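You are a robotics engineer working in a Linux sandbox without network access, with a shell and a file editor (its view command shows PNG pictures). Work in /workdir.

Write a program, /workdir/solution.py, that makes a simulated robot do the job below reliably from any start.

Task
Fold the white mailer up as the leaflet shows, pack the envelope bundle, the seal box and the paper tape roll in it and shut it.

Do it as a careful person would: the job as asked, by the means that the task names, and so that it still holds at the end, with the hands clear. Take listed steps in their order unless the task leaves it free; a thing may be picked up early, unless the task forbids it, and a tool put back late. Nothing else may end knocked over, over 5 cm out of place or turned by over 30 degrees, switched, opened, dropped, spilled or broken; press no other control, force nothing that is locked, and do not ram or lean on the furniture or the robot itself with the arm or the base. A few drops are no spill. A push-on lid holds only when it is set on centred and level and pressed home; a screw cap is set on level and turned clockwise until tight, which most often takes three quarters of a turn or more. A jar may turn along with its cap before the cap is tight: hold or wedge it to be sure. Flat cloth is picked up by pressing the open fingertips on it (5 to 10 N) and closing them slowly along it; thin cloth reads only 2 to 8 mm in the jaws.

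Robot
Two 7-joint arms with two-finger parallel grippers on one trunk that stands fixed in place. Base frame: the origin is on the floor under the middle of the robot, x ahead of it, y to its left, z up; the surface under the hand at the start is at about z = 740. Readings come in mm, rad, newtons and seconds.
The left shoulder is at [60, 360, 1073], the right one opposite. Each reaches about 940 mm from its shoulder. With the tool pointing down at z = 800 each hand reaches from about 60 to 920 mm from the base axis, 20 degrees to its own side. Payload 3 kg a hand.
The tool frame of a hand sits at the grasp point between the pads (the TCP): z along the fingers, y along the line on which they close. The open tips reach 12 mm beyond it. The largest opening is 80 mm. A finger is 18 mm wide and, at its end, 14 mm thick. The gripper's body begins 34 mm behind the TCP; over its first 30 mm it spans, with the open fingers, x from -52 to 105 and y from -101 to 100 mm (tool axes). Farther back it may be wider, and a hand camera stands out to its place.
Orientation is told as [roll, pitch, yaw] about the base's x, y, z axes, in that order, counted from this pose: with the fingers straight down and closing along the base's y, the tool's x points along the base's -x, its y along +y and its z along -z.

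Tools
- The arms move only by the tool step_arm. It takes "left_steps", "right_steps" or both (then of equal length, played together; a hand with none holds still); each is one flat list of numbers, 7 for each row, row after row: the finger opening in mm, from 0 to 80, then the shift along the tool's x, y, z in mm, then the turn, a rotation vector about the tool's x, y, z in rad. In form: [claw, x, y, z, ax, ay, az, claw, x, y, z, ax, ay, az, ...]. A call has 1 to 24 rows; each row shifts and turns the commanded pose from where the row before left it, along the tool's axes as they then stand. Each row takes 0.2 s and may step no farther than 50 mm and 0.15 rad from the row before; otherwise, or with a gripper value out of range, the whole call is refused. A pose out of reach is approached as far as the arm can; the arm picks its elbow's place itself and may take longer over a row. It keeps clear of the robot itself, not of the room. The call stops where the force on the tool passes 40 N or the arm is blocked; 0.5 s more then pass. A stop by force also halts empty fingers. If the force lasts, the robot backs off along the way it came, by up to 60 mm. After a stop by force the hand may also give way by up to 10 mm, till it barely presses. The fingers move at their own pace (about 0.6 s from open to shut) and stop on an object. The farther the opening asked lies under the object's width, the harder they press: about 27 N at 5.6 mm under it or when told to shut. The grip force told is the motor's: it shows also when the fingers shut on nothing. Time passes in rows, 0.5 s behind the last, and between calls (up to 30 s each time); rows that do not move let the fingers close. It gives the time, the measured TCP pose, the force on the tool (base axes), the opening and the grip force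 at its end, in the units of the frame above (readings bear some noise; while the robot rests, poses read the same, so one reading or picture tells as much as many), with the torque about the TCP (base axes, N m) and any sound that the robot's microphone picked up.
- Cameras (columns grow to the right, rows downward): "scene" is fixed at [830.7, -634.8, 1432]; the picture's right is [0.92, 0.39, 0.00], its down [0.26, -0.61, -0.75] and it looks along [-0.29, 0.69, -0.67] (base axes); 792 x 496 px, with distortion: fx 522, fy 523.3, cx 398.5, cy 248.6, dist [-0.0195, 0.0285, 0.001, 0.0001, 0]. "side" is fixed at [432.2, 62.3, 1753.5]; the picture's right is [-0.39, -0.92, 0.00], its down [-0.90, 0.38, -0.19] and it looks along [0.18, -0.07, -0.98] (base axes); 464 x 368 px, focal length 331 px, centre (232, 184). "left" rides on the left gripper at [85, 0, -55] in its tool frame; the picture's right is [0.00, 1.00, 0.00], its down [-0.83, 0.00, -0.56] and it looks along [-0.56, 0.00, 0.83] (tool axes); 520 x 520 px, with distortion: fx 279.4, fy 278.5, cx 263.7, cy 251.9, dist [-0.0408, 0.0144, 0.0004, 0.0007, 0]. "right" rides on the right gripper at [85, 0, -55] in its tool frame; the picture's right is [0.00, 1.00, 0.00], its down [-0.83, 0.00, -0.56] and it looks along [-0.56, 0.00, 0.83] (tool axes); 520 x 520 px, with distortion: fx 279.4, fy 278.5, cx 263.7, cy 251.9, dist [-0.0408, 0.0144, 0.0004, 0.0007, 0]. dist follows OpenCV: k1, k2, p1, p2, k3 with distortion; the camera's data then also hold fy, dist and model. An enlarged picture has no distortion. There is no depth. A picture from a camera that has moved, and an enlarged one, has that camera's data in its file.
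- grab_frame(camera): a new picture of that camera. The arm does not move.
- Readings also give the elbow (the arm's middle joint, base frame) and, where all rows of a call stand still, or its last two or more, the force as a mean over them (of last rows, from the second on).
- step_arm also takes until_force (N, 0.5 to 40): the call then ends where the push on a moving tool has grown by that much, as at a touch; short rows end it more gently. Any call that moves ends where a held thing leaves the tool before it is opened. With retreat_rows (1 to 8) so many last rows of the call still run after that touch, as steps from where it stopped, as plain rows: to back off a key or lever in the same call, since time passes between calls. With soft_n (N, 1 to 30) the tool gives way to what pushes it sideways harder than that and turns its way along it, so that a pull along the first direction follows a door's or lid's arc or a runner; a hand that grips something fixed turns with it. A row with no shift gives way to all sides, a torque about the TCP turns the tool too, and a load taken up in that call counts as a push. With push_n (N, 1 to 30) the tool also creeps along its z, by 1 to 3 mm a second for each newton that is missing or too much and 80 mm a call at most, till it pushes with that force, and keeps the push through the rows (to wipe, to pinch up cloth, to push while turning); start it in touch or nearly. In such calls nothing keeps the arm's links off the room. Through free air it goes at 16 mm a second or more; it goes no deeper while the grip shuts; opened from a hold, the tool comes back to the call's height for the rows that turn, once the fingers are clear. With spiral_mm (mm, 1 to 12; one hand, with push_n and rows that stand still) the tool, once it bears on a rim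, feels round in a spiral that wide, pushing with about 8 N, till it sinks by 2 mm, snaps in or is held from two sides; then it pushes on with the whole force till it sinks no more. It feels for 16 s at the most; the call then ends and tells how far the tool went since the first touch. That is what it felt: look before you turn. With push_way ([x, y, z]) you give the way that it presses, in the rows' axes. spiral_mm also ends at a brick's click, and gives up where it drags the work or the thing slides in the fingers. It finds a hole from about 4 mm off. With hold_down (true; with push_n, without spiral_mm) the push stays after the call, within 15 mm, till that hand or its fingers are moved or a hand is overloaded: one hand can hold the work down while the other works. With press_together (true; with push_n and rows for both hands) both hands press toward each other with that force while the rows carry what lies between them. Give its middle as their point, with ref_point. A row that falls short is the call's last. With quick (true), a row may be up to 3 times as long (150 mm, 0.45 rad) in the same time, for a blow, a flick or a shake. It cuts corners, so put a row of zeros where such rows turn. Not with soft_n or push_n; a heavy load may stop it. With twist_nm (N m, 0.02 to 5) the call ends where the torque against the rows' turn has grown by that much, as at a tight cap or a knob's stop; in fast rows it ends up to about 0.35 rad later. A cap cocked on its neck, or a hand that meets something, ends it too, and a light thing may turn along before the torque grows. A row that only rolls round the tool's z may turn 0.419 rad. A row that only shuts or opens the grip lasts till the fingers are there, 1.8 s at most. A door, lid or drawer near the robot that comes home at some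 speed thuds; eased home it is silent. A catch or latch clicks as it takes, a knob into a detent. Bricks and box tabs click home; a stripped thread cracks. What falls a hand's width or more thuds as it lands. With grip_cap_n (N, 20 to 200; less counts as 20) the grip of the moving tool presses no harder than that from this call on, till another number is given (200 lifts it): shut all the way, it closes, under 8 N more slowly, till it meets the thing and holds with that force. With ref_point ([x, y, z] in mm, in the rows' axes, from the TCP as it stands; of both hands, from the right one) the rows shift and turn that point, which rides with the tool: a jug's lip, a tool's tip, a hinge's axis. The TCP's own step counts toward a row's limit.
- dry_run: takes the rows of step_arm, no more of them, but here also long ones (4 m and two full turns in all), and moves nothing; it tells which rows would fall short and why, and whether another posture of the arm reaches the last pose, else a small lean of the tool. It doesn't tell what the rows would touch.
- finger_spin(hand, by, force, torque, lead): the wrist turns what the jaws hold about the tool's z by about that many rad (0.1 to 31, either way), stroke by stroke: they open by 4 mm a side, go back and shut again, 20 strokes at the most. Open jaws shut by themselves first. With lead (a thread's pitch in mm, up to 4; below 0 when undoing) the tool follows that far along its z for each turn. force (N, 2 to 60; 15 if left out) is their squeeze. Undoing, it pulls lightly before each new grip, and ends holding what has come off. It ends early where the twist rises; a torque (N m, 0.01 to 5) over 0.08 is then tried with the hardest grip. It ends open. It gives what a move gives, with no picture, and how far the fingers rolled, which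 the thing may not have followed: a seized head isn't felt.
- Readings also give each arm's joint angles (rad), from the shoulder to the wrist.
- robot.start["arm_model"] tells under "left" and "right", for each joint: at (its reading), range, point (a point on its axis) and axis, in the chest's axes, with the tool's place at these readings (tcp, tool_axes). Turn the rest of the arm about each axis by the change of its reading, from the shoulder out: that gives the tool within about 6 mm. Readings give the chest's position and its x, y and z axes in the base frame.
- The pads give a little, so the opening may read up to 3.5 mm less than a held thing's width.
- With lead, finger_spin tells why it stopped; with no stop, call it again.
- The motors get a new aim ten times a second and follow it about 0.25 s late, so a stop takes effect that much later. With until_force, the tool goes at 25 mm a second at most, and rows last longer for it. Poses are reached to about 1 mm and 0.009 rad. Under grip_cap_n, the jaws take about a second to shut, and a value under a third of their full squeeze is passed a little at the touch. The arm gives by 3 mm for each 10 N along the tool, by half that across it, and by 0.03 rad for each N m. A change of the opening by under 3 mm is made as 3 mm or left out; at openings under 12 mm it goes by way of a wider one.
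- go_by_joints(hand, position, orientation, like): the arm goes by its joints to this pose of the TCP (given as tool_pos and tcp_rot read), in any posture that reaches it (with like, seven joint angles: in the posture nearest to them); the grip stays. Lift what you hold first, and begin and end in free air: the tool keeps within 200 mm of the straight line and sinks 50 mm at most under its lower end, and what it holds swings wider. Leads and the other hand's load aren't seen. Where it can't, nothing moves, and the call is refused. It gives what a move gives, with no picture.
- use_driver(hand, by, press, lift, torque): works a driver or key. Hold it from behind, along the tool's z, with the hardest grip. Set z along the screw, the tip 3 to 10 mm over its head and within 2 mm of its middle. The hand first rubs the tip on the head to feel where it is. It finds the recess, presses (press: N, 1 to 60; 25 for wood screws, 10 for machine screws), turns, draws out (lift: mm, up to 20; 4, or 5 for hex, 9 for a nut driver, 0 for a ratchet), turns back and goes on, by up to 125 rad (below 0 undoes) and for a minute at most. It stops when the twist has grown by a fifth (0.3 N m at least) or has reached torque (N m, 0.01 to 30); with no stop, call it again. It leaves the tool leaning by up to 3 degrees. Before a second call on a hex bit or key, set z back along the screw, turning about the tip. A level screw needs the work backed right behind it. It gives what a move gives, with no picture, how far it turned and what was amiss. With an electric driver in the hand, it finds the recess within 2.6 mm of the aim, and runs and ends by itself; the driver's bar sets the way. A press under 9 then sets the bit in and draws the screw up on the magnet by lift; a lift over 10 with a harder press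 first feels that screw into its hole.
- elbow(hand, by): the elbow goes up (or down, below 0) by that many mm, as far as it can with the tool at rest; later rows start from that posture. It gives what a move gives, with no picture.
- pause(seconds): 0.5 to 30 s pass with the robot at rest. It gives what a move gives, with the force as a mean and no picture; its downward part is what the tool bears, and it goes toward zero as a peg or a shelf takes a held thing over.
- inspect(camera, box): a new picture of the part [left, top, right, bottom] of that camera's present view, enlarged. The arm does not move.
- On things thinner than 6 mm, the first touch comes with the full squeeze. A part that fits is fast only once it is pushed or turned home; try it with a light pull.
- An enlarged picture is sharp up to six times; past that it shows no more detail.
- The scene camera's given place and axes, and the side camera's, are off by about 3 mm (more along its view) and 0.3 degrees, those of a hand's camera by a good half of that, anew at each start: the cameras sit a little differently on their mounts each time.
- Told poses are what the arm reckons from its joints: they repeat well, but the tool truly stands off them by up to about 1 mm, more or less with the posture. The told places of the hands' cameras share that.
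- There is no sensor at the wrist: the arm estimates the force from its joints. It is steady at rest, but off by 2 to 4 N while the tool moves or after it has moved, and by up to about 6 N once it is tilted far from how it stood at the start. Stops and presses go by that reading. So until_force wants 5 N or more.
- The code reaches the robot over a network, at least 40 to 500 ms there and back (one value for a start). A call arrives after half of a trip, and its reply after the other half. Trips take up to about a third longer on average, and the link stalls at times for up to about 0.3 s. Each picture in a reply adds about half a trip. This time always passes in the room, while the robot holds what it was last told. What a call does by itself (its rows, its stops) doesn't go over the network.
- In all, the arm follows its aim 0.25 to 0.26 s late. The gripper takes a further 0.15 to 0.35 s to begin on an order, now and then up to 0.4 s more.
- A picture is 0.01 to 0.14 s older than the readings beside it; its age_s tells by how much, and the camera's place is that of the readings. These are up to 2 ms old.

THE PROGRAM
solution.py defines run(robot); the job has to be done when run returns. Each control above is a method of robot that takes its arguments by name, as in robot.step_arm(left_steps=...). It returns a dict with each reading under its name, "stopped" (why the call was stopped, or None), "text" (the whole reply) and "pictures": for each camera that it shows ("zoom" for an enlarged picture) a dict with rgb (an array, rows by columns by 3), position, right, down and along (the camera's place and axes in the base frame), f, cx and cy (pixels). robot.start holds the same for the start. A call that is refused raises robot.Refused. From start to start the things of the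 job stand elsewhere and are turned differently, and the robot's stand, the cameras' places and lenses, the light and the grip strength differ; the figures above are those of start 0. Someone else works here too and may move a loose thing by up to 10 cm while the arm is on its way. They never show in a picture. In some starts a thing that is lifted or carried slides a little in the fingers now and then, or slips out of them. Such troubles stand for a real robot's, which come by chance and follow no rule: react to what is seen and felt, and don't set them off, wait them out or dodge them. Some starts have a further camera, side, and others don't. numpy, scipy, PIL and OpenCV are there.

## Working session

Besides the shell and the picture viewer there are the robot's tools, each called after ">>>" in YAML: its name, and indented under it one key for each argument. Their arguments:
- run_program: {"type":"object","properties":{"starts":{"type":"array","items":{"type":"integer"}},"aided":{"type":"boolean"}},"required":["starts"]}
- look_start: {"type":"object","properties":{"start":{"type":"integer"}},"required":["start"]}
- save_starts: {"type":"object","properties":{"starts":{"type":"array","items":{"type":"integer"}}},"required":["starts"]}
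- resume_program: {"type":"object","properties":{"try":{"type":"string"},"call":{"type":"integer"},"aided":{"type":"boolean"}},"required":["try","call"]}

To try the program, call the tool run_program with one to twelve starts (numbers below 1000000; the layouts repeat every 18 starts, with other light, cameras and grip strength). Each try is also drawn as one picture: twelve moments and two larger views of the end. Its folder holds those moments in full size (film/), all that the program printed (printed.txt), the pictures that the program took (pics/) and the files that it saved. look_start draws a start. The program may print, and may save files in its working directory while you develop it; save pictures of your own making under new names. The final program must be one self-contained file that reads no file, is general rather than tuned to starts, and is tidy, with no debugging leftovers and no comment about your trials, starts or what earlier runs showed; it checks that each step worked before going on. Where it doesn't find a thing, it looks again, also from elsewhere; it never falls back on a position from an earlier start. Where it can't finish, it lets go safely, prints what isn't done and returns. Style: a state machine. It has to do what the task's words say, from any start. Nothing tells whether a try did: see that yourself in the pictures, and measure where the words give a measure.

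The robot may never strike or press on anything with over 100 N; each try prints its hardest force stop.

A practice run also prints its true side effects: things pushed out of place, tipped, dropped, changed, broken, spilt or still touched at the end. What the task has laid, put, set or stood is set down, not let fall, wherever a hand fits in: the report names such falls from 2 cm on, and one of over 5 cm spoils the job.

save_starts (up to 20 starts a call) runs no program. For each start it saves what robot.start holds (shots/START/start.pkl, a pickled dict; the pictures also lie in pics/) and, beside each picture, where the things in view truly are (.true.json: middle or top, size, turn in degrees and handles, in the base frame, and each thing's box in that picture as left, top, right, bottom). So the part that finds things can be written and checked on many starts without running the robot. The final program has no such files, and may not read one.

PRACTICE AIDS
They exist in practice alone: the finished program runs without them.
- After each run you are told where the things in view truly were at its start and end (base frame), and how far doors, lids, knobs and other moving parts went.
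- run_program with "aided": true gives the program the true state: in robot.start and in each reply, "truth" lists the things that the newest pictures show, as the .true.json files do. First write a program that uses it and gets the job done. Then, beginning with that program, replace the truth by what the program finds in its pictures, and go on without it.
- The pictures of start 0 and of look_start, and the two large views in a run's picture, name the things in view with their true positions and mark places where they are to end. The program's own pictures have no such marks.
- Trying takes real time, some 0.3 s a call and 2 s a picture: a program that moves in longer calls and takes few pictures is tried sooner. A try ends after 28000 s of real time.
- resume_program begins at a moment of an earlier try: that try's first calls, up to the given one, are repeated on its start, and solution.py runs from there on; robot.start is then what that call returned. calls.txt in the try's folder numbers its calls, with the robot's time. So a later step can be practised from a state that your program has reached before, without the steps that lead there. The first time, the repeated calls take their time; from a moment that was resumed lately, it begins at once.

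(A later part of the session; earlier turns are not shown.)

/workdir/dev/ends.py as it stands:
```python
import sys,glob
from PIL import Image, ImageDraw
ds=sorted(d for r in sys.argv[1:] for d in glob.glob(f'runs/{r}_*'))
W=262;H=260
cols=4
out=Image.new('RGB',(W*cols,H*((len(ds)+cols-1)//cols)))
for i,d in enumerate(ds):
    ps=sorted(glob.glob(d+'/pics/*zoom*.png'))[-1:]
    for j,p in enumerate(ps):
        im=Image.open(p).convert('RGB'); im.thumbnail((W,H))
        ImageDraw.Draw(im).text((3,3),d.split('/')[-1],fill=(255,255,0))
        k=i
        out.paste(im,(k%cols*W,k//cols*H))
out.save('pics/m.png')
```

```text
truly, parts that move: white mailer right inner wall turns from 90 (shut) to 0 (open) degrees: -0 at the start, -0.8 to 108.9 on the way, 91.5 at the end; white mailer right wall top turns from 90 (shut) to 0 (open) degrees: -0 at the start, -0.5 to 89.6 on the way, 87.8 at the end; white mailer right outer wall turns from 90 (shut) to 0 (open) degrees: -0 at the start, -1.6 to 90.4 on the way, 89.6 at the end; white mailer right back ear turns from 90 (shut) to 0 (open) degrees: 0 at the start, -44.5 to 150.1 on the way, 89.5 at the end; white mailer right front ear turns from 90 (shut) to 0 (open) degrees: -0 at the start, -12.7 to 155.2 on the way, 89.4 at the end; white mailer right lid wing turns from 90 (shut) to 0 (open) degrees: 0 at the start, 0 to 169 on the way, 97.9 at the end; white mailer left lid wing turns from 90 (shut) to 0 (open) degrees: 0 at the start, 0 to 167.6 on the way, 97.3 at the end; white mailer tuck flap turns from 90 (shut) to 0 (open) degrees: -0 at the start, -1.6 to 115.6 on the way, 88.1 at the end
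The mailer is folded, packed and shut.

start 31415: the program ran to its end; ended at 1292 s after 700 calls; force stops 1, the hardest at 40 N; side effects: none; picture: runs/073_start31415/film.png
truly, at the start (base frame, mm): white mailer middle [645.0, -19.0, 741.0], turned -175.0 degrees; envelope bundle middle [509.0, 253.0, 748.0], turned 90.0 degrees; white mailer inside top [645.0, -23.0, 743.0], turned -175.0 degrees; seal box middle [735.0, 184.0, 748.0], turned -41.0 degrees; paper tape roll middle [490.0, -314.0, 748.0], turned -21.0 degrees; white mailer right lid wing middle [566.0, -192.0, 741.0], turned to 0.0 degrees (shut 90.0, open 0.0); white mailer right back ear middle [551.0, -110.0, 741.0], turned to 0.0 degrees (shut 90.0, open 0.0); white mailer lid middle [661.0, -183.0, 741.0], turned to -0.0 degrees (shut 90.0, open 0.0); white mailer tuck flap middle [668.0, -260.0, 741.0], turned to -0.0 degrees (shut 90.0, open 0.0); white mailer right wall top middle [496.0, -33.0, 741.0], turned to -0.0 degrees (shut 90.0, open 0.0); white mailer right inner wall middle [462.0, -37.0, 741.0], turned to -0.0 degrees (shut 90.0, open 0.0); white mailer right outer wall middle [531.0, -30.0, 741.0], turned to -0.0 degrees (shut 90.0, open 0.0); gusset envelope left flap middle [600.0, -380.0, 741.0], turned to -0.0 degrees (shut 90.0, open 0.0); white mailer back wall middle [653.0, -102.0, 741.0], turned to -0.0 degrees (shut 90.0, open 0.0); gusset envelope left gusset middle [600.0, -410.0, 741.0], turned to -0.0 degrees (shut 90.0, open 0.0); white mailer left lid wing middle [755.0, -174.0, 741.0], turned to 0.0 degrees (shut 90.0, open 0.0)
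truly, at the end (base frame, mm): white mailer middle [539.0, -71.0, 741.0], turned -92.0 degrees; white mailer inside top [543.0, -71.0, 743.0], turned -92.0 degrees; seal box middle [534.0, -70.0, 768.0], turned 178.0 degrees; paper tape roll middle [536.0, -70.0, 784.0], turned -52.0 degrees; gusset envelope bottom flap middle [483.0, -500.0, 741.0], turned to 0.0 degrees (shut 90.0, open 0.0); gusset envelope bottom gusset middle [531.0, -500.0, 741.0], turned to 0.0 degrees (shut 90.0, open 0.0); gusset envelope left gusset middle [600.0, -410.0, 741.0], turned to -0.0 degrees (shut 90.0, open 0.0); gusset envelope left flap middle [600.0, -380.0, 741.0], turned to -0.0 degrees (shut 90.0, open 0.0); gusset envelope middle [600.0, -500.0, 741.0], turned -90.0 degrees; white mailer right wall top middle [536.0, -151.0, 805.0], turned to 88.0 degrees (shut 90.0, open 0.0); white mailer left wall top middle [542.0, 9.0, 805.0], turned to 87.8 degrees (shut 90.0, open 0.0); white mailer left front ear middle [513.0, 10.0, 772.0], turned to 89.4 degrees (shut 90.0, open 0.0); white mailer right front ear middle [507.0, -150.0, 772.0], turned to 89.4 degrees (shut 90.0, open 0.0); white mailer right outer wall middle [536.0, -154.0, 773.0], turned to 89.6 degrees (shut 90.0, open 0.0); white mailer left outer wall middle [543.0, 13.0, 773.0], turned to 89.6 degrees (shut 90.0, open 0.0); white mailer right inner wall middle [536.0, -147.0, 774.0], turned to 91.4 degrees (shut 90.0, open 0.0)
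truly, parts that move: white mailer right lid wing turns from 90 (shut) to 0 (open) degrees: 0 at the start, 0 to 166.6 on the way, 95.4 at the end; white mailer right back ear turns from 90 (shut) to 0 (open) degrees: 0 at the start, -46.2 to 150.5 on the way, 89.5 at the end; white mailer lid turns from 90 (shut) to 0 (open) degrees: -0 at the start, -43.6 to 91.5 on the way, 91.5 at the end; white mailer tuck flap turns from 90 (shut) to 0 (open) degrees: -0 at the start, -1.7 to 121.9 on the way, 88.1 at the end; white mailer right wall top turns from 90 (shut) to 0 (open) degrees: -0 at the start, -0.5 to 90.5 on the way, 88 at the end; white mailer right inner wall turns from 90 (shut) to 0 (open) degrees: -0 at the start, -0.7 to 112.1 on the way, 91.4 at the end; white mailer right outer wall turns from 90 (shut) to 0 (open) degrees: -0 at the start, -0.3 to 90.4 on the way, 89.6 at the end; gusset envelope left flap turns from 90 (shut) to 0 (open) degrees: -0 at the start, -0 to -0 on the way, -0 at the end
While packing the three things: the jaws do not hold the thing.
While packing the three things: the jaws do not hold the thing.
While packing the three things: the jaws do not hold the thing.
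The mailer is folded, packed and shut.

start 65537: the program ran to its end; ended at 1027 s after 513 calls; force stops 0; side effects: none; picture: runs/073_start65537/film.png
truly, at the start (base frame, mm): white mailer middle [572.0, 23.0, 741.0], turned -152.0 degrees; envelope bundle middle [470.0, 266.0, 748.0], turned -104.0 degrees; white mailer inside top [574.0, 19.0, 743.0], turned -152.0 degrees; seal box middle [652.0, 338.0, 748.0], turned 103.0 degrees; paper tape roll middle [488.0, -201.0, 748.0], turned 173.0 degrees; white mailer right back ear middle [520.0, -98.0, 741.0], turned to 0.0 degrees (shut 90.0, open 0.0); white mailer right lid wing middle [566.0, -167.0, 741.0], turned to 0.0 degrees (shut 90.0, open 0.0); white mailer right outer wall middle [471.0, -32.0, 741.0], turned to -0.0 degrees (shut 90.0, open 0.0); white mailer right wall top middle [440.0, -48.0, 741.0], turned to -0.0 degrees (shut 90.0, open 0.0); white mailer right inner wall middle [410.0, -64.0, 741.0], turned to -0.0 degrees (shut 90.0, open 0.0); white mailer back wall middle [611.0, -50.0, 741.0], turned to -0.0 degrees (shut 90.0, open 0.0); white mailer lid middle [650.0, -122.0, 741.0], turned to -0.0 degrees (shut 90.0, open 0.0); white mailer left front ear middle [623.0, 143.0, 741.0], turned to -0.0 degrees (shut 90.0, open 0.0); white mailer tuck flap middle [687.0, -190.0, 741.0], turned to -0.0 degrees (shut 90.0, open 0.0); white mailer right front ear middle [443.0, 46.0, 741.0], turned to -0.0 degrees (shut 90.0, open 0.0); white mailer front wall middle [533.0, 96.0, 741.0], turned to 0.0 degrees (shut 90.0, open 0.0)
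truly, at the end (base frame, mm): white mailer middle [542.0, 26.0, 741.0], turned -90.0 degrees; envelope bundle middle [548.0, 26.0, 751.0], turned -90.0 degrees; white mailer inside top [546.0, 26.0, 743.0], turned -90.0 degrees; seal box middle [536.0, 26.0, 768.0], turned 91.0 degrees; paper tape roll middle [537.0, 26.0, 784.0], turned 143.0 degrees; gusset envelope left flap middle [550.0, -330.0, 741.0], turned to -0.0 degrees (shut 90.0, open 0.0); gusset envelope left gusset middle [550.0, -360.0, 741.0], turned to -0.0 degrees (shut 90.0, open 0.0); gusset envelope bottom flap middle [433.0, -450.0, 741.0], turned to 0.0 degrees (shut 90.0, open 0.0); gusset envelope bottom gusset middle [481.0, -450.0, 741.0], turned to 0.0 degrees (shut 90.0, open 0.0); gusset envelope middle [550.0, -450.0, 741.0], turned -90.0 degrees; white mailer right wall top middle [543.0, -55.0, 805.0], turned to 88.2 degrees (shut 90.0, open 0.0); white mailer left wall top middle [542.0, 106.0, 805.0], turned to 89.3 degrees (shut 90.0, open 0.0); white mailer right front ear middle [514.0, -55.0, 772.0], turned to 89.4 degrees (shut 90.0, open 0.0); gusset envelope top gusset middle [619.0, -450.0, 741.0], turned to 0.0 degrees (shut 90.0, open 0.0); white mailer left front ear middle [513.0, 106.0, 772.0], turned to 89.4 degrees (shut 90.0, open 0.0); white mailer right outer wall middle [543.0, -58.0, 773.0], turned to 89.6 degrees (shut 90.0, open 0.0)
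truly, parts that move: white mailer right back ear turns from 90 (shut) to 0 (open) degrees: 0 at the start, -43.6 to 148.1 on the way, 89.5 at the end; white mailer right lid wing turns from 90 (shut) to 0 (open) degrees: 0 at the start, 0 to 168.4 on the way, 93 at the end; white mailer right outer wall turns from 90 (shut) to 0 (open) degrees: -0 at the start, -0.3 to 90.4 on the way, 89.6 at the end; white mailer right wall top turns from 90 (shut) to 0 (open) degrees: -0 at the start, -0.7 to 90 on the way, 88.2 at the end; white mailer right inner wall turns from 90 (shut) to 0 (open) degrees: -0 at the start, -0.7 to 110.3 on the way, 91.2 at the end; white mailer back wall turns from 90 (shut) to 0 (open) degrees: -0 at the start, -0 to 152.1 on the way, 91.1 at the end; white mailer lid turns from 90 (shut) to 0 (open) degrees: -0 at the start, -42.8 to 91.5 on the way, 91.4 at the end; white mailer left front ear turns from 90 (shut) to 0 (open) degrees: -0 at the start, -16.4 to 154 on the way, 89.4 at the end
The mailer is folded, packed and shut.

start 271828: the program ran to its end; ended at 1088 s after 514 calls; force stops 0; side effects: none; picture: runs/073_start271828/film.png
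truly, at the start (base frame, mm): white mailer middle [476.0, -180.0, 741.0], turned -27.0 degrees; envelope bundle middle [484.0, 163.0, 748.0], turned 63.0 degrees; white mailer inside top [478.0, -176.0, 743.0], turned -27.0 degrees; seal box middle [642.0, 130.0, 748.0], turned 74.0 degrees; paper tape roll middle [463.0, -386.0, 748.0], turned 41.0 degrees; white mailer right front ear middle [530.0, -299.0, 741.0], turned to -0.0 degrees (shut 90.0, open 0.0); white mailer front wall middle [438.0, -253.0, 741.0], turned to 0.0 degrees (shut 90.0, open 0.0); white mailer right outer wall middle [578.0, -233.0, 741.0], turned to -0.0 degrees (shut 90.0, open 0.0); white mailer right wall top middle [609.0, -249.0, 741.0], turned to -0.0 degrees (shut 90.0, open 0.0); white mailer right inner wall middle [639.0, -264.0, 741.0], turned to -0.0 degrees (shut 90.0, open 0.0); white mailer tuck flap middle [587.0, 35.0, 741.0], turned to -0.0 degrees (shut 90.0, open 0.0); white mailer right back ear middle [605.0, -155.0, 741.0], turned to 0.0 degrees (shut 90.0, open 0.0); white mailer left front ear middle [348.0, -205.0, 741.0], turned to -0.0 degrees (shut 90.0, open 0.0); white mailer back wall middle [514.0, -106.0, 741.0], turned to -0.0 degrees (shut 90.0, open 0.0); white mailer left outer wall middle [374.0, -127.0, 741.0], turned to -0.0 degrees (shut 90.0, open 0.0); gusset envelope left flap middle [550.0, -480.0, 741.0], turned to -0.0 degrees (shut 90.0, open 0.0)
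truly, at the end (base frame, mm): white mailer middle [535.0, -69.0, 741.0], turned -92.0 degrees; envelope bundle middle [541.0, -69.0, 751.0], turned 87.0 degrees; white mailer inside top [539.0, -69.0, 743.0], turned -92.0 degrees; seal box middle [533.0, -69.0, 768.0], turned 88.0 degrees; paper tape roll middle [531.0, -68.0, 784.0], turned 10.0 degrees; gusset envelope left flap middle [550.0, -480.0, 741.0], turned to -0.0 degrees (shut 90.0, open 0.0); gusset envelope left gusset middle [550.0, -510.0, 741.0], turned to -0.0 degrees (shut 90.0, open 0.0); white mailer right wall top middle [533.0, -149.0, 805.0], turned to 88.8 degrees (shut 90.0, open 0.0); white mailer left wall top middle [538.0, 11.0, 805.0], turned to 85.8 degrees (shut 90.0, open 0.0); gusset envelope bottom flap middle [433.0, -600.0, 741.0], turned to 0.0 degrees (shut 90.0, open 0.0); gusset envelope bottom gusset middle [481.0, -600.0, 741.0], turned to 0.0 degrees (shut 90.0, open 0.0); white mailer left front ear middle [509.0, 12.0, 772.0], turned to 89.4 degrees (shut 90.0, open 0.0); white mailer right front ear middle [503.0, -148.0, 772.0], turned to 89.4 degrees (shut 90.0, open 0.0); white mailer right outer wall middle [532.0, -153.0, 773.0], turned to 89.6 degrees (shut 90.0, open 0.0); gusset envelope middle [550.0, -600.0, 741.0], turned -90.0 degrees; white mailer left outer wall middle [538.0, 14.0, 773.0], turned to 89.6 degrees (shut 90.0, open 0.0)
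truly, parts that move: white mailer right front ear turns from 90 (shut) to 0 (open) degrees: -0 at the start, -14.7 to 155.4 on the way, 89.4 at the end; white mailer front wall turns from 90 (shut) to 0 (open) degrees: 0 at the start, 0 to 143.5 on the way, 89.3 at the end; white mailer right outer wall turns from 90 (shut) to 0 (open) degrees: -0 at the start, -0.3 to 90.4 on the way, 89.6 at the end; white mailer right wall top turns from 90 (shut) to 0 (open) degrees: -0 at the start, -0 to 90 on the way, 88.8 at the end; white mailer right inner wall turns from 90 (shut) to 0 (open) degrees: -0 at the start, -1.6 to 108.7 on the way, 90.6 at the end; white mailer tuck flap turns from 90 (shut) to 0 (open) degrees: -0 at the start, -1.4 to 120.4 on the way, 88.1 at the end; white mailer right back ear turns from 90 (shut) to 0 (open) degrees: 0 at the start, -40.8 to 153.9 on the way, 89.5 at the end; white mailer left front ear turns from 90 (shut) to 0 (open) degrees: -0 at the start, -14.7 to 155.8 on the way, 89.4 at the end
The mailer is folded, packed and shut.

start 999983: the program ran to its end; ended at 1147 s after 545 calls; force stops 1, the hardest at 40 N; side effects: none; picture: runs/073_start999983/film.png
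truly, at the start (base frame, mm): white mailer middle [563.0, -6.0, 741.0], turned -137.0 degrees; envelope bundle middle [427.0, 168.0, 748.0], turned -48.0 degrees; white mailer inside top [566.0, -9.0, 743.0], turned -137.0 degrees; seal box middle [759.0, 187.0, 748.0], turned 75.0 degrees; paper tape roll middle [399.0, -229.0, 748.0], turned 165.0 degrees; white mailer right lid wing middle [607.0, -191.0, 741.0], turned to 0.0 degrees (shut 90.0, open 0.0); white mailer left front ear middle [582.0, 124.0, 741.0], turned to -0.0 degrees (shut 90.0, open 0.0); white mailer right back ear middle [545.0, -136.0, 741.0], turned to 0.0 degrees (shut 90.0, open 0.0); white mailer front wall middle [506.0, 54.0, 741.0], turned to 0.0 degrees (shut 90.0, open 0.0); gusset envelope left flap middle [550.0, -430.0, 741.0], turned to -0.0 degrees (shut 90.0, open 0.0); white mailer lid middle [676.0, -125.0, 741.0], turned to -0.0 degrees (shut 90.0, open 0.0); white mailer tuck flap middle [730.0, -182.0, 741.0], turned to -0.0 degrees (shut 90.0, open 0.0); white mailer right inner wall middle [430.0, -133.0, 741.0], turned to -0.0 degrees (shut 90.0, open 0.0); white mailer right wall top middle [455.0, -109.0, 741.0], turned to -0.0 degrees (shut 90.0, open 0.0); gusset envelope left gusset middle [550.0, -460.0, 741.0], turned to -0.0 degrees (shut 90.0, open 0.0); white mailer left outer wall middle [647.0, 73.0, 741.0], turned to -0.0 degrees (shut 90.0, open 0.0)
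truly, at the end (base frame, mm): white mailer middle [537.0, -25.0, 741.0], turned -93.0 degrees; envelope bundle middle [542.0, -26.0, 751.0], turned -93.0 degrees; white mailer inside top [541.0, -26.0, 743.0], turned -93.0 degrees; seal box middle [530.0, -25.0, 768.0], turned 87.0 degrees; paper tape roll middle [534.0, -24.0, 784.0], turned 132.0 degrees; gusset envelope left flap middle [550.0, -430.0, 741.0], turned to -0.0 degrees (shut 90.0, open 0.0); gusset envelope left gusset middle [550.0, -460.0, 741.0], turned to -0.0 degrees (shut 90.0, open 0.0); white mailer right wall top middle [533.0, -106.0, 805.0], turned to 87.8 degrees (shut 90.0, open 0.0); white mailer left wall top middle [541.0, 55.0, 805.0], turned to 89.8 degrees (shut 90.0, open 0.0); gusset envelope bottom flap middle [433.0, -550.0, 741.0], turned to 0.0 degrees (shut 90.0, open 0.0); gusset envelope bottom gusset middle [481.0, -550.0, 741.0], turned to 0.0 degrees (shut 90.0, open 0.0); gusset envelope middle [550.0, -550.0, 741.0], turned -90.0 degrees; white mailer left front ear middle [512.0, 56.0, 772.0], turned to 89.4 degrees (shut 90.0, open 0.0); white mailer right front ear middle [503.0, -104.0, 772.0], turned to 89.4 degrees (shut 90.0, open 0.0); white mailer right outer wall middle [532.0, -109.0, 773.0], turned to 89.6 degrees (shut 90.0, open 0.0); white mailer left outer wall middle [541.0, 58.0, 773.0], turned to 89.6 degrees (shut 90.0, open 0.0)
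truly, parts that move: white mailer right lid wing turns from 90 (shut) to 0 (open) degrees: 0 at the start, 0 to 166.5 on the way, 95.1 at the end; white mailer left front ear turns from 90 (shut) to 0 (open) degrees: -0 at the start, -11.9 to 153 on the way, 89.4 at the end; white mailer right back ear turns from 90 (shut) to 0 (open) degrees: 0 at the start, -45.9 to 149.7 on the way, 89.5 at the end; white mailer front wall turns from 90 (shut) to 0 (open) degrees: 0 at the start, 0 to 142.2 on the way, 89.3 at the end; gusset envelope left flap turns from 90 (shut) to 0 (open) degrees: -0 at the start, -0 to -0 on the way, -0 at the end; white mailer lid turns from 90 (shut) to 0 (open) degrees: -0 at the start, -42.3 to 91.5 on the way, 91.4 at the end; white mailer tuck flap turns from 90 (shut) to 0 (open) degrees: -0 at the start, -1.5 to 117.8 on the way, 88.2 at the end; white mailer right inner wall turns from 90 (shut) to 0 (open) degrees: -0 at the start, -0.7 to 110 on the way, 91.5 at the end
The seal box has slid in the fingers and is taken anew.
The mailer is folded, packed and shut.
```

```bash
cd /workdir && sed -n 1500,1993p solution.py
```

```text
# ---------------------------------------------------------------- the job

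MIDDLE = vec(600, -50, TABLE)       # of the part of the table that the hands reach
OTHER = {'left': 'right', 'right': 'left'}
LOOKS = {1: (52, 38, 340), 2: (70, 36, 420)}        # with so many hands: heading outward, slant and distance
LOW_LOOK = (85, 52, 350)            # shows whether the lid lies flush
STEPS = {'survey': 'finding the blank and the three things', 'park': 'making room',
         'align': 'laying the blank straight', 'calibrate': 'measuring the blank',
         'start_lid': 'lifting the lid', 'start_front': 'lifting the front wall', 'raise_back': 'raising the back wall',
         'raise_front': 'raising the front wall', 'turn': 'turning the mailer', 'ears': 'folding the ears in',
         'start_side': 'lifting the sides', 'roll_side': 'locking the sides', 'right_lid': 'setting the lid upright',
         'pack': 'packing the three things', 'wings': 'folding the wings', 'tuck': 'folding the tuck',
         'shut': 'shutting the lid'}


class GiveUp(Exception):
    """A step has failed too often."""


class Job:
    """The state machine. Each state is a method: it checks on the last measurement whether its step is done,
    and names the next state if so; else it acts, and comes up again after a new look."""

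    def __init__(self, robot):
        self.arms = Arms(robot)
        self.eyes = Eyes(self.arms)
        self.folder = Folder(self.arms, self.confirm)
        self.packer = Packer(self.arms, self.eyes)
        self.mailer = self.table = self.plan = None
        self.places, self.packed = {}, []
        self.views = []             # those in which the mailer was last measured
        self.side = 1               # the side being worked: its hand works, the other one holds
        self.locked = set()
        self.level = 0.0            # of the table beside the side being worked
        self.started = False        # whether that side has just been lifted a little
        self.held = None            # the hand that pinches the front wall, and its grip
        self.pressing = None        # the hand that presses on a rim
        self.carried = None         # the hand that carries a thing, and its grasp
        self.before = None          # after an action, till the next look: the earlier angles of the folds it worked
        self.calibrated = False
        self.tries = Counter()

    def run(self, state='survey'):
        try:
            while state != 'done':
                try:
                    if self.before is not None:
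                        self.look()
                    state = getattr(self, state)()
                except Trouble as trouble:
                    print(f'While {STEPS[state]}: {trouble}.')
                    self.attempt('getting over a trouble', 14)
                    self.back_off()
                    if state in ('survey', 'align'):
                        state, self.before = 'survey', None
            print('The mailer is folded, packed and shut.')
        except GiveUp as reason:
            self.back_off()
            print(f'Given up on {reason}. Not done:', ', '.join(list(STEPS.values())[list(STEPS).index(state):]) + '.')

    def attempt(self, what, limit=6):
        self.tries[what] += 1
        if self.tries[what] > limit:
            raise GiveUp(what)

    def firmer(self, what):
        """By how many mm a fingertip presses deeper on a flap's edge after it has slipped off before."""
        return min(self.tries[what] - 1, 3)

    def expect(self, folds):
        """Note what the coming action should do to the mailer; the next look measures it."""
        box, self.mailer = self.mailer, self.mailer.folded(folds)
        swaying = ['back wall', 'lid'] if box.folds['back wall'] > 45 and not self.locked else []
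        self.before = {name: box.folds[name] for name in swaying + list(folds)}
        return box

    def begin(self, what, folds, leaning=None):
        """Count the try and get the arms ready; the hand that will lean far to its side keeps its elbow up."""
        self.attempt(what)
        for hand in self.free_hands():
            self.arms.set_elbow(hand, 0 if hand == leaning else ELBOW_OUT)
        return self.expect(folds)

    def free_hands(self):
        busy = [self.pressing] + [hold[0] for hold in (self.held, self.carried) if hold]
        return [hand for hand in HANDS if hand not in busy]

    @property
    def worker(self):
        return SIDES[self.side]

    @property
    def holder(self):
        return SIDES[-self.side]

    def panel(self, name):
        return f'{SIDES[self.side]} {name}'

    def fold(self, name):
        return self.mailer.folds[self.panel(name)]

    # Looking.

    def look(self):
        """Measure the mailer with the hands that are free; if it is not where it was, search for it."""
        hands = self.free_hands()
        points, earlier = (np.vstack(mailer.outlines()) for mailer in (self.mailer, self.mailer.folded(self.before)))
        moved = np.linalg.norm(points - earlier, axis=1) > 1
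        parts = np.vstack([points, earlier[moved]]), points[moved]
        middle = np.mean([(part.min(0) + part.max(0)) / 2 for part in parts if len(part)], 0)
        look = LOW_LOOK if self.mailer.folds['lid'] > 60 else LOOKS[len(hands)]
        finds = []
        for turn, radius, sweep in ((0, 160, 60), (20, 220, 180), (-20, 220, 180)):
            self.arms.travel({hand: Eyes.viewpoint(hand, middle, *np.add(look, (turn, 0, 0))) for hand in hands})
            for hand in hands:
                self.arms.set_elbow(hand, ELBOW_OUT)
            finds.append(self.measure(hands, self.mailer))
            if finds[-1][0] < SURE:
                wide = [self.eyes.snap(hand) for hand in hands]
                finds.append(self.measure(hands, locate(wide, self.mailer, radius, range(-sweep, sweep, 4))))
            share, found, self.views = max(finds, key=lambda find: find[0])
            if share > SURE:
                break
        if share < LIKELY:
            raise Trouble('the mailer is not to be seen')
        self.mailer = self.mailer.at(found).folded({name: found.folds[name] for name in self.before})
        self.before = None

    def measure(self, hands, guess):
        """The share of the mailer's edges that show near `guess`, the mailer as measured, and the enlarged views."""
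        points = np.vstack(guess.outlines() + guess.folded(self.before).outlines())
        views = [self.eyes.snap(hand, points) for hand in hands]
        found = track(views, guess, self.table.bare, self.before)
        return support(views, found, self.table.bare)[1], found, views

    def confirm(self, box, hands):
        """From close by: is the mailer still where the hands are about to take it?"""
        views = [self.eyes.snap(hand) for hand in hands]
        if support(views, box, self.table.bare, 4)[1] < STILL_THERE:
            self.mailer, self.before = box, {}
            raise Trouble('the mailer has been moved')

    def overviews(self):
        """Pictures of the whole table, each time from a slightly different place."""
        self.attempt('searching the table', 16)
        x, y = ((440, 225), (500, 300), (400, 170))[(self.tries['searching the table'] - 1) % 3]
        self.arms.travel({hand: Pose(vec(x, way * y - 35, TABLE + 380), attitude(180), 80)
                          for hand, way in OUTWARD.items()}, 300)
        return [self.eyes.snap(hand) for hand in HANDS]

    def search(self, thing):
        """Find a thing that is not where it was."""
        near = self.places[thing].origin
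        hand = self.hand_for(near)
        self.arms.travel({hand: Eyes.viewpoint(hand, near, 30, 18, 340)})
        place = spot_thing([self.eyes.snap(hand)], thing, near, 200)
        for _ in range(3):
            place = place or spot_thing(self.overviews(), thing, MIDDLE, 480)
        if place is None:
            raise Trouble(f'the {thing.name} is not to be seen')
        return place

    def look_in(self):
        """A picture of the open mailer from above."""
        box, hand = self.mailer, self.hand_for(self.mailer.origin)
        self.stand_aside([OTHER[hand]])
        self.arms.travel({hand: Eyes.viewpoint(hand, box.origin, 20, 8, 340)})
        return self.eyes.snap(hand, patch(box, -135, 135, -65, 65))

    # Holding and letting go.

    def astray(self):
        return not self.mailer.near(self.plan.upright, 25, 10)

    def pinch(self, grip):
        """Have the holder pinch the front wall; returns whether it did so already."""
        if self.held == (self.holder, grip) and self.arms.measured(self.holder).opening > 1:
            return True
        if self.held or self.pressing:
            self.let_go()
        else:
            box = self.begin(f'holding the front wall {grip[0]} mm from its middle', {})
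            self.folder.pinch_front(box, self.holder, grip)
            self.held = self.holder, grip
        return False

    def carry(self, folds):
        """Bring the pinched mailer to where the work is done."""
        self.attempt(STEPS['turn'], 8)
        box = self.expect({})
        self.mailer = box.at(self.plan.upright).folded(folds)
        self.folder.carry(box, self.plan.upright, *self.held)

    def hold(self, grip):
        """Have the mailer pinched where the work is done; returns whether it was so already."""
        if not self.pinch(grip):
            return False
        if self.astray():
            self.carry({})
            return False
        return True

    def let_go(self):
        if self.held:
            (hand, grip), self.held = self.held, None
            self.expect({})
            self.stand_aside([OTHER[hand]])
            self.folder.let_go_front(hand, grip)
        if self.pressing:
            hand, self.pressing = self.pressing, None
            self.stand_aside([OTHER[hand]])
            self.arms.lift_off(hand)

    def stand_aside(self, hands):
        y = self.mailer.origin[1] if self.mailer else MIDDLE[1]
        self.arms.travel({hand: Pose(vec(450, y + way * 330, TABLE + 290), attitude(180 - way * 30), 80)
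                          for hand, way in OUTWARD.items() if hand in hands})

    def back_off(self):
        """After a trouble: set down what is carried, open the hands and take them clear, the upper one first."""
        arms, carried = self.arms, self.carried
        self.held = self.pressing = self.carried = None
        if self.table and self.before is None:
            self.before = {}
        for hand in sorted(HANDS, key=lambda hand: -arms.measured(hand).p[2]):
            arms.sync(hand)
            try:
                if carried and carried[0] == hand and abs(arms.measured(hand).opening - carried[1].width) < 6:
                    self.packer.lower(hand)
                pose = arms.aim[hand].opened(min(80, arms.measured(hand).opening + 25))
                if pose.p[2] < TABLE + 240:
                    arms.move(hand, pose, pose, pose.shifted(EZ * 10 - pose.R[:, 2] * 50), step=10)
                self.stand_aside([hand])
            except Trouble as trouble:
                print(f'While backing off: {trouble}.')

    def hand_for(self, point):
        middle = self.mailer.origin[1] if self.locked else self.plan.upright.origin[1]
        return 'left' if point[1] > middle else 'right'

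    def take(self, thing):
        """Pick a thing up, aiming at it anew from close above."""
        others = [footprint(other, place) for other, place in self.places.items() if other not in (thing, *self.packed)]
        for _ in range(6):
            hand = self.hand_for(self.places[thing].origin)
            self.stand_aside([OTHER[hand]])
            u, v, _ = self.mailer.local(self.places[thing].origin)
            if self.locked and abs(u) < 190 and abs(v) < 70:
                if abs(u) < HALF_LENGTH:
                    raise Trouble(f'the {thing.name} lies between the walls')
                self.packer.drag(hand, thing, self.places[thing], self.mailer, np.sign(u))
                self.places[thing] = self.search(thing)
                continue
            aimed = self.table.grasp(thing, self.places[thing], hand, others, self.mailer)
            self.packer.hover(hand, aimed)
            seen = spot_thing([self.eyes.snap(hand)], thing, aimed.frame.origin, 30)
            self.places[thing] = seen or self.search(thing)
            grasp = self.table.grasp(thing, self.places[thing], hand, others, self.mailer)
            if seen and grasp.frame.near(aimed.frame, 12, 35):
                self.carried = hand, grasp
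                self.packer.pick(hand, grasp)
                return hand, grasp
        raise Trouble(f'the {thing.name} does not stay in place')

    def take_off_rim(self, thing, place):
        hand, grasp = self.hand_for(place.origin), rim_grasp(thing, place, self.mailer)
        self.stand_aside([OTHER[hand]])
        self.packer.hover_at_rim(hand, grasp, -OUTWARD[hand])
        self.carried = hand, grasp
        self.packer.pick(hand, grasp)
        return hand, grasp

    # The states.

    def survey(self):
        self.attempt(STEPS['survey'], 10)
        anywhere = np.ones(MAP_POINTS.shape[:2], bool)
        views = self.overviews()
        blank = fit(views, locate(views, Mailer(*MIDDLE[:2], 0), 260, range(0, 360, 5)), anywhere, {}, (10, 5, 3))
        x, y, _ = blank.place(PIVOT)
        self.arms.travel({hand: Pose(vec(x, y + way * 160, TABLE + 310), attitude(180 - way * 90, -15), 80)
                          for hand, way in OUTWARD.items()}, 300)
        views += [self.eyes.snap(hand) for hand in HANDS]
        blank = self.eyes.calibrate(views, blank, anywhere)
        if min(support(pair, blank, anywhere)[1] for pair in (views[:2], views[2:])) < LIKELY:
            raise Trouble('the blank is not to be seen')
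        places = {thing: spot_thing(views[2:], thing, MIDDLE, 480) or spot_thing(views[:2], thing, MIDDLE, 480)
                  for thing in THINGS}
        for thing, place in places.items():
            if place is None:
                raise Trouble(f'the {thing.name} is not to be seen')
        self.mailer, self.places, self.table = blank, places, Table(views, blank, places)
        self.plan, self.calibrated = self.table.plan(blank, places), False
        self.side = 1 if self.plan.flat.yaw else -1
        return 'park' if self.plan.parking else 'align'

    def park(self):
        self.attempt(STEPS['park'], 7)
        thing, spot = next(iter(self.plan.parking.items()))
        hand, grasp = self.take(thing)
        self.packer.put_down(hand, grasp, Frame(*spot.origin[:2], -90 - OUTWARD[hand] * 30))
        self.carried = None
        return 'survey'

    def align(self):
        x, y, _ = np.abs(self.mailer.origin - self.plan.flat.origin)
        if x < 10 and y < 20 and abs(wrap(self.mailer.yaw - self.plan.flat.yaw)) < 4:
            return 'start_lid' if self.calibrated else 'calibrate'
        blank = self.begin(STEPS['align'], {})
        self.mailer = blank.at(self.plan.flat)
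        self.folder.slide(blank, self.plan.flat, self.plan.corners)
        return 'align'

    def calibrate(self):
        """See the flat blank from the postures of the later looks, and from close by."""
        blank, views = self.begin(STEPS['calibrate'], {}), []
        for hand in HANDS:
            self.stand_aside([OTHER[hand]])
            for look in (*LOOKS.values(), (100, 20, 190), (0, 20, 190)):
                self.arms.travel({hand: Eyes.viewpoint(hand, blank.place(PIVOT), *look)}, 120)
                views.append(self.eyes.snap(hand, np.vstack(blank.outlines())))
        blank = self.eyes.calibrate(views, blank, self.table.bare)
        if min(support([view], blank, self.table.bare)[1] for view in views) < LIKELY:
            self.eyes.errors = {hand: np.zeros(6) for hand in HANDS}
            raise Trouble('the pictures of the blank do not agree')
        self.mailer, self.before, self.calibrated = blank, None, True
        return 'align'

    def start_lid(self):
        if self.mailer.height('tuck') > 5:
            return 'start_front'
        box = self.begin(STEPS['start_lid'], {'back wall': 0, 'lid': 4})
        self.folder.start_lid(box, self.holder, self.worker, self.firmer(STEPS['start_lid']))
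        return 'start_lid'

    def start_front(self):
        if self.mailer.height('front wall') > 9:
            return 'raise_back'
        box = self.begin(STEPS['start_front'], {'front wall': 17})
        self.folder.start_front(box, self.worker, self.holder, self.side, self.firmer(STEPS['start_front']))
        return 'start_front'

    def raise_back(self):
        if self.mailer.folds['back wall'] > 82:
            return 'raise_front'
        box = self.begin(STEPS['raise_back'], {'back wall': 91, 'lid': 9, 'right back ear': -19, 'left back ear': -19})
        self.folder.raise_back(box, self.holder, self.worker, self.side)
        return 'raise_back'

    def raise_front(self):
        if self.mailer.folds['front wall'] > 75:
            return 'turn'
        box = self.begin(STEPS['raise_front'], {'front wall': 86, 'right front ear': -8, 'left front ear': -8})
        self.folder.raise_front(box, self.worker, self.holder, self.side)
        return 'raise_front'

    def turn(self):
        if not self.astray():
            return 'ears'
        self.pinch(end_grip(-self.side))
        if self.held:
            self.carry({'back wall': 84, 'front wall': 89})
        return 'turn'

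    def ears(self):
        for name, way, rest in (('front ear', FRONT_EAR_WAY, 92), ('back ear', BACK_EAR_WAY, 85)):
            if self.fold(name) < 72:
                if self.hold(end_grip(-self.side)):
                    box = self.begin('folding the ' + self.panel(name), {self.panel(name): rest})
                    self.folder.fold_ear(box, self.worker, self.side, way)
                return 'ears'
        return 'start_side'

    def start_side(self):
        if self.mailer.height(self.panel('inner wall')) > (3.5 if self.started else 12):
            return 'roll_side'
        if self.hold(end_grip(-self.side)):
            what = 'lifting the ' + self.panel('side')
            box = self.begin(what, {self.panel('outer wall'): 0.5, self.panel('rim'): 7})
            self.level = self.folder.start_side(box, self.worker, self.side, self.firmer(what))
            self.started = True
        return 'start_side'

    def roll_side(self):
        if self.side in self.locked:
            self.side = -self.side
            return 'right_lid' if len(self.locked) < 2 else 'pack'
        if not self.hold(end_grip(-self.side)):
            return 'roll_side'
        chain = [self.panel(name) for name in ('outer wall', 'rim', 'inner wall')]
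        box = self.begin('locking the ' + self.panel('side'), dict.fromkeys(chain, 90))
        self.before |= dict.fromkeys(chain, 0)
        self.started, clicks = False, self.arms.clicks
        if box.folds[chain[0]] > 35:
            self.folder.catch_side(box, self.worker, self.side)
        else:
            self.folder.roll_side(box, self.worker, self.side, self.level)
        if not self.folder.lock_side(box, self.worker, self.side, clicks):
            return 'start_side'
        self.locked.add(self.side)
        squared = ['back wall', 'front wall', self.panel('back ear'), self.panel('front ear')]
        self.mailer = self.mailer.folded(dict.fromkeys(squared, 89))
        self.before = {'lid': box.folds['lid']}
        return 'roll_side'

    def right_lid(self):
        if self.mailer.folds['lid'] < 5 or self.tries[STEPS['right_lid']] > 1:
            return 'ears'
        if self.hold(end_grip(-self.side)):
            self.folder.right_lid(self.begin(STEPS['right_lid'], {'lid': 2}), self.worker, self.side)
        return 'right_lid'

    def pack(self):
        if len(self.packed) == len(THINGS):
            self.expect({})
            return 'wings'
        if self.held:
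            self.let_go()
            return 'pack'
        thing, height = THINGS[len(self.packed)], CARD + sum(thing.height for thing in self.packed)
        what, on_rim = 'packing the ' + thing.name, None
        if self.tries[what]:
            view = self.look_in()
            on_rim = spot_on_rim(view, thing, self.mailer)
            if not on_rim and lies_in(view, thing, self.mailer, height):
                self.packed.append(thing)
                return 'pack'
        self.begin(what, {})
        hand, grasp = self.take_off_rim(thing, on_rim) if on_rim else self.take(thing)
        side = -OUTWARD[hand]
        self.packer.bring(hand, self.mailer, side)
        self.places[thing] = Frame(*self.arms.aim[hand].p[:2], self.mailer.yaw)
        self.look()
        self.stand_aside([OTHER[hand]])
        if self.packer.sits_well(hand, grasp) or self.tries[what] > 3:
            self.packer.lay(hand, grasp, self.mailer, side, thing.seat, height)
        else:
            print(f'The {thing.name} has slid in the fingers and is taken anew.')
            self.packer.set_aside(hand, grasp, self.mailer, side)
        self.carried = None
        return 'pack'

    def wings(self):
        if self.fold('wing') > 80:
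            self.side = -self.side
            if self.fold('wing') <= 80:
                return 'wings'
            self.side = 1 if self.mailer.origin[1] < 0 else -1
            return 'tuck'
        if self.hold(middle_grip(-self.side)):
            box = self.begin('folding the ' + self.panel('wing'), {self.panel('wing'): 97}, self.worker)
            self.folder.fold_wing(box, self.worker, self.side)
        return 'wings'

    def press_rim(self):
        """Have the holder press on its rim; returns whether it did so already."""
        if self.pressing:
            return True
        if self.astray() and self.mailer.folds['lid'] < 20:
            self.hold(middle_grip(-self.side))
        elif self.held:
            self.let_go()
        else:
            self.folder.hold_rim(self.begin('holding the rim', {}, self.holder), self.holder, -self.side)
            self.pressing = self.holder
        return False

    def tuck(self):
        if self.mailer.folds['tuck'] > 45:
            return 'shut'
        if self.press_rim():
            box = self.begin(STEPS['tuck'], {'lid': -11, 'tuck': 60})
            self.folder.bend_tuck(box, self.worker, self.side, box.folds['lid'])
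        return 'tuck'

    def shut(self):
        if self.mailer.folds['lid'] > 60 and not self.pressing:
            self.stand_aside(HANDS)
            if self.mailer.folds['lid'] > 72 and lies_flush(self.views, self.mailer, self.table.bare):
                return 'done'
        if self.press_rim():
            box = self.begin(STEPS['shut'], {'lid': 90, 'tuck': 90})
            if box.folds['lid'] > 66:
                self.folder.press_lid_home(box, self.worker, self.side)
            else:
                self.folder.shut_lid(box, self.worker, self.side, box.folds['lid'], box.folds['tuck'])
            self.let_go()
        return 'shut'


def run(robot):
    Job(robot).run()
```

```bash
cd /workdir; python3 dev/ends.py 073; cp pics/m.png pics/ends073.png; ls runs/073_start31415/pics | tr '\n' ' '; echo; ls runs/073_start337/pics | tr '\n' ' '; echo; head -c 600 runs/073_start31415/calls.txt; cmp solution.py runs/073_start31415/solution.py && echo same
```

```text
000_left.json 000_left.png 000_right.json 000_right.png 000_scene.json 000_scene.png 000_side.json 000_side.png 003_left.json 003_left.png 004_right.json 004_right.png 008_left.json 008_left.png 009_right.json 009_right.png 016_right.json 016_right.png 021_right.json 021_right.png 032_left.json 032_left.png 033_right.json 033_right.png 037_left.json 037_left.png 038_right.json 038_right.png 045_left.json 045_left.png 046_right.json 046_right.png 063_zoom.json 063_zoom.png 064_zoom.json 064_zoom.png 070_zoom.json 070_zoom.png 074_zoom.json 074_zoom.png 077_zoom.json 077_zoom.png 081_zoom.json 081_zoom.png 087_zoom.json 087_zoom.png 091_zoom.json 091_zoom.png 094_zoom.json 094_zoom.png 098_zoom.json 098_zoom.png 101_left.json 101_left.png 102_right.json 102_right.png 118_zoom.json 118_zoom.png 119_zoom.json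 119_zoom.png 122_left.json 122_left.png 123_right.json 123_right.png 137_zoom.json 137_zoom.png 138_zoom.json 138_zoom.png 142_left.json 142_left.png 143_right.json 143_right.png 164_zoom.json 164_zoom.png 165_zoom.json 165_zoom.png 169_left.json 169_left.png 170_right.json 170_right.png 186_zoom.json 186_zoom.png 187_zoom.json 187_zoom.png 191_left.json 191_left.png 198_zoom.json 198_zoom.png 208_zoom.json 208_zoom.png 219_zoom.json 219_zoom.png 231_zoom.json 231_zoom.png 257_zoom.json 257_zoom.png 265_zoom.json 265_zoom.png 266_zoom.json 266_zoom.png 270_right.json 270_right.png 276_zoom.json 276_zoom.png 286_zoom.json 286_zoom.png 295_zoom.json 295_zoom.png 305_zoom.json 305_zoom.png 317_zoom.json 317_zoom.png 338_zoom.json 338_zoom.png 347_zoom.json 347_zoom.png 348_zoom.json 348_zoom.png 353_left.json 353_left.png 357_left.json 357_left.png 364_zoom.json 364_zoom.png 367_left.json 367_left.png 376_zoom.json 376_zoom.png 383_left.json 383_left.png 387_left.json 387_left.png 394_zoom.json 394_zoom.png 397_left.json 397_left.png 410_zoom.json 410_zoom.png 411_zoom.json 411_zoom.png 416_zoom.json 416_zoom.png 422_left.json 422_left.png 425_left.json 425_left.png 437_left.json 437_left.png 448_left.json 448_left.png 454_left.json 454_left.png 458_left.json 458_left.png 465_zoom.json 465_zoom.png 468_left.json 468_left.png 480_zoom.json 480_zoom.png 481_zoom.json 481_zoom.png 486_zoom.json 486_zoom.png 492_left.json 492_left.png 495_left.json 495_left.png 498_left.json 498_left.png 499_right.json 499_right.png 511_left.json 511_left.png 514_left.json 514_left.png 515_right.json 515_right.png 526_left.json 526_left.png 530_left.json 530_left.png 531_right.json 531_right.png 534_left.json 534_left.png 535_right.json 535_right.png 546_left.json 546_left.png 549_left.json 549_left.png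 550_right.json 550_right.png 555_left.json 555_left.png 560_left.json 560_left.png 568_zoom.json 568_zoom.png 579_zoom.json 579_zoom.png 580_zoom.json 580_zoom.png 585_zoom.json 585_zoom.png 592_left.json 592_left.png 597_left.json 597_left.png 601_left.json 601_left.png 608_zoom.json 608_zoom.png 611_left.json 611_left.png 620_zoom.json 620_zoom.png 627_right.json 627_right.png 631_right.json 631_right.png 637_zoom.json 637_zoom.png 640_right.json 640_right.png 649_zoom.json 649_zoom.png 653_zoom.json 653_zoom.png 654_zoom.json 654_zoom.png 657_left.json 657_left.png 662_zoom.json 662_zoom.png 675_zoom.json 675_zoom.png 682_zoom.json 682_zoom.png 683_zoom.json 683_zoom.png 686_right.json 686_right.png 691_zoom.json 691_zoom.png 704_zoom.json 704_zoom.png 711_zoom.json 711_zoom.png 712_zoom.json 712_zoom.png 716_left.json 716_left.png 721_zoom.json 721_zoom.png 733_zoom.json 733_zoom.png 755_zoom.json 755_zoom.png 756_zoom.json 756_zoom.png 
000_left.json 000_left.png 000_right.json 000_right.png 000_scene.json 000_scene.png 000_side.json 000_side.png 003_left.json 003_left.png 004_right.json 004_right.png 008_left.json 008_left.png 009_right.json 009_right.png 016_left.json 016_left.png 017_right.json 017_right.png 035_zoom.json 035_zoom.png 036_zoom.json 036_zoom.png 043_zoom.json 043_zoom.png 046_zoom.json 046_zoom.png 051_zoom.json 051_zoom.png 055_zoom.json 055_zoom.png 062_zoom.json 062_zoom.png 065_zoom.json 065_zoom.png 069_zoom.json 069_zoom.png 073_zoom.json 073_zoom.png 078_left.json 078_left.png 079_right.json 079_right.png 093_zoom.json 093_zoom.png 094_zoom.json 094_zoom.png 098_left.json 098_left.png 099_right.json 099_right.png 113_zoom.json 113_zoom.png 114_zoom.json 114_zoom.png 118_left.json 118_left.png 119_right.json 119_right.png 141_zoom.json 141_zoom.png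 142_zoom.json 142_zoom.png 146_left.json 146_left.png 147_right.json 147_right.png 163_zoom.json 163_zoom.png 164_zoom.json 164_zoom.png 168_left.json 168_left.png 175_zoom.json 175_zoom.png 186_zoom.json 186_zoom.png 196_zoom.json 196_zoom.png 208_zoom.json 208_zoom.png 235_zoom.json 235_zoom.png 242_zoom.json 242_zoom.png 243_zoom.json 243_zoom.png 247_right.json 247_right.png 253_zoom.json 253_zoom.png 263_zoom.json 263_zoom.png 273_zoom.json 273_zoom.png 282_zoom.json 282_zoom.png 294_zoom.json 294_zoom.png 316_zoom.json 316_zoom.png 324_zoom.json 324_zoom.png 325_zoom.json 325_zoom.png 330_left.json 330_left.png 335_left.json 335_left.png 341_zoom.json 341_zoom.png 344_left.json 344_left.png 354_zoom.json 354_zoom.png 361_left.json 361_left.png 365_left.json 365_left.png 372_zoom.json 372_zoom.png 376_left.json 376_left.png 385_zoom.json 385_zoom.png 391_right.json 391_right.png 396_right.json 396_right.png 402_zoom.json 402_zoom.png 405_right.json 405_right.png 414_zoom.json 414_zoom.png 420_zoom.json 420_zoom.png 421_zoom.json 421_zoom.png 424_left.json 424_left.png 429_zoom.json 429_zoom.png 442_zoom.json 442_zoom.png 449_zoom.json 449_zoom.png 450_zoom.json 450_zoom.png 453_right.json 453_right.png 459_zoom.json 459_zoom.png 460_left.json 460_left.png 461_zoom.json 461_zoom.png 465_zoom.json 465_zoom.png 477_zoom.json 477_zoom.png 478_left.json 478_left.png 479_zoom.json 479_zoom.png 482_zoom.json 482_zoom.png 483_left.json 483_left.png 484_zoom.json 484_zoom.png 488_zoom.json 488_zoom.png 489_left.json 489_left.png 490_zoom.json 490_zoom.png 497_zoom.json 497_zoom.png 498_zoom.json 498_zoom.png 502_left.json 502_left.png 507_zoom.json 507_zoom.png 519_zoom.json 519_zoom.png 540_zoom.json 540_zoom.png 541_zoom.json 541_zoom.png 
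1 2.6 s step_arm
2 3.4 s step_arm
3 3.4 s grab_frame
4 3.5 s grab_frame
5 9.7 s step_arm
6 10.5 s step_arm
7 10.5 s grab_frame
8 10.7 s grab_frame
9 22.2 s step_arm
10 22.9 s step_arm
11 27.7 s step_arm
12 28.5 s step_arm
13 28.6 s grab_frame
14 30.1 s step_arm
15 31.7 s step_arm
16 33.6 s step_arm
17 33.7 s grab_frame
18 34.7 s step_arm
19 37.1 s step_arm
20 37.8 s step_arm
21 39.6 s step_arm
22 40.8 s step_arm
23 41.9 s step_arm
24 45.3 s step_arm
25 46.1 s step_arm
26 46.1 s grab_frame
27 46.2 s grab_frame
28 52.3 s step_arm
29 53.1 s step_arm
30 53.1 s grab_frame
31 53.3 s grab_frame
32 64same
```

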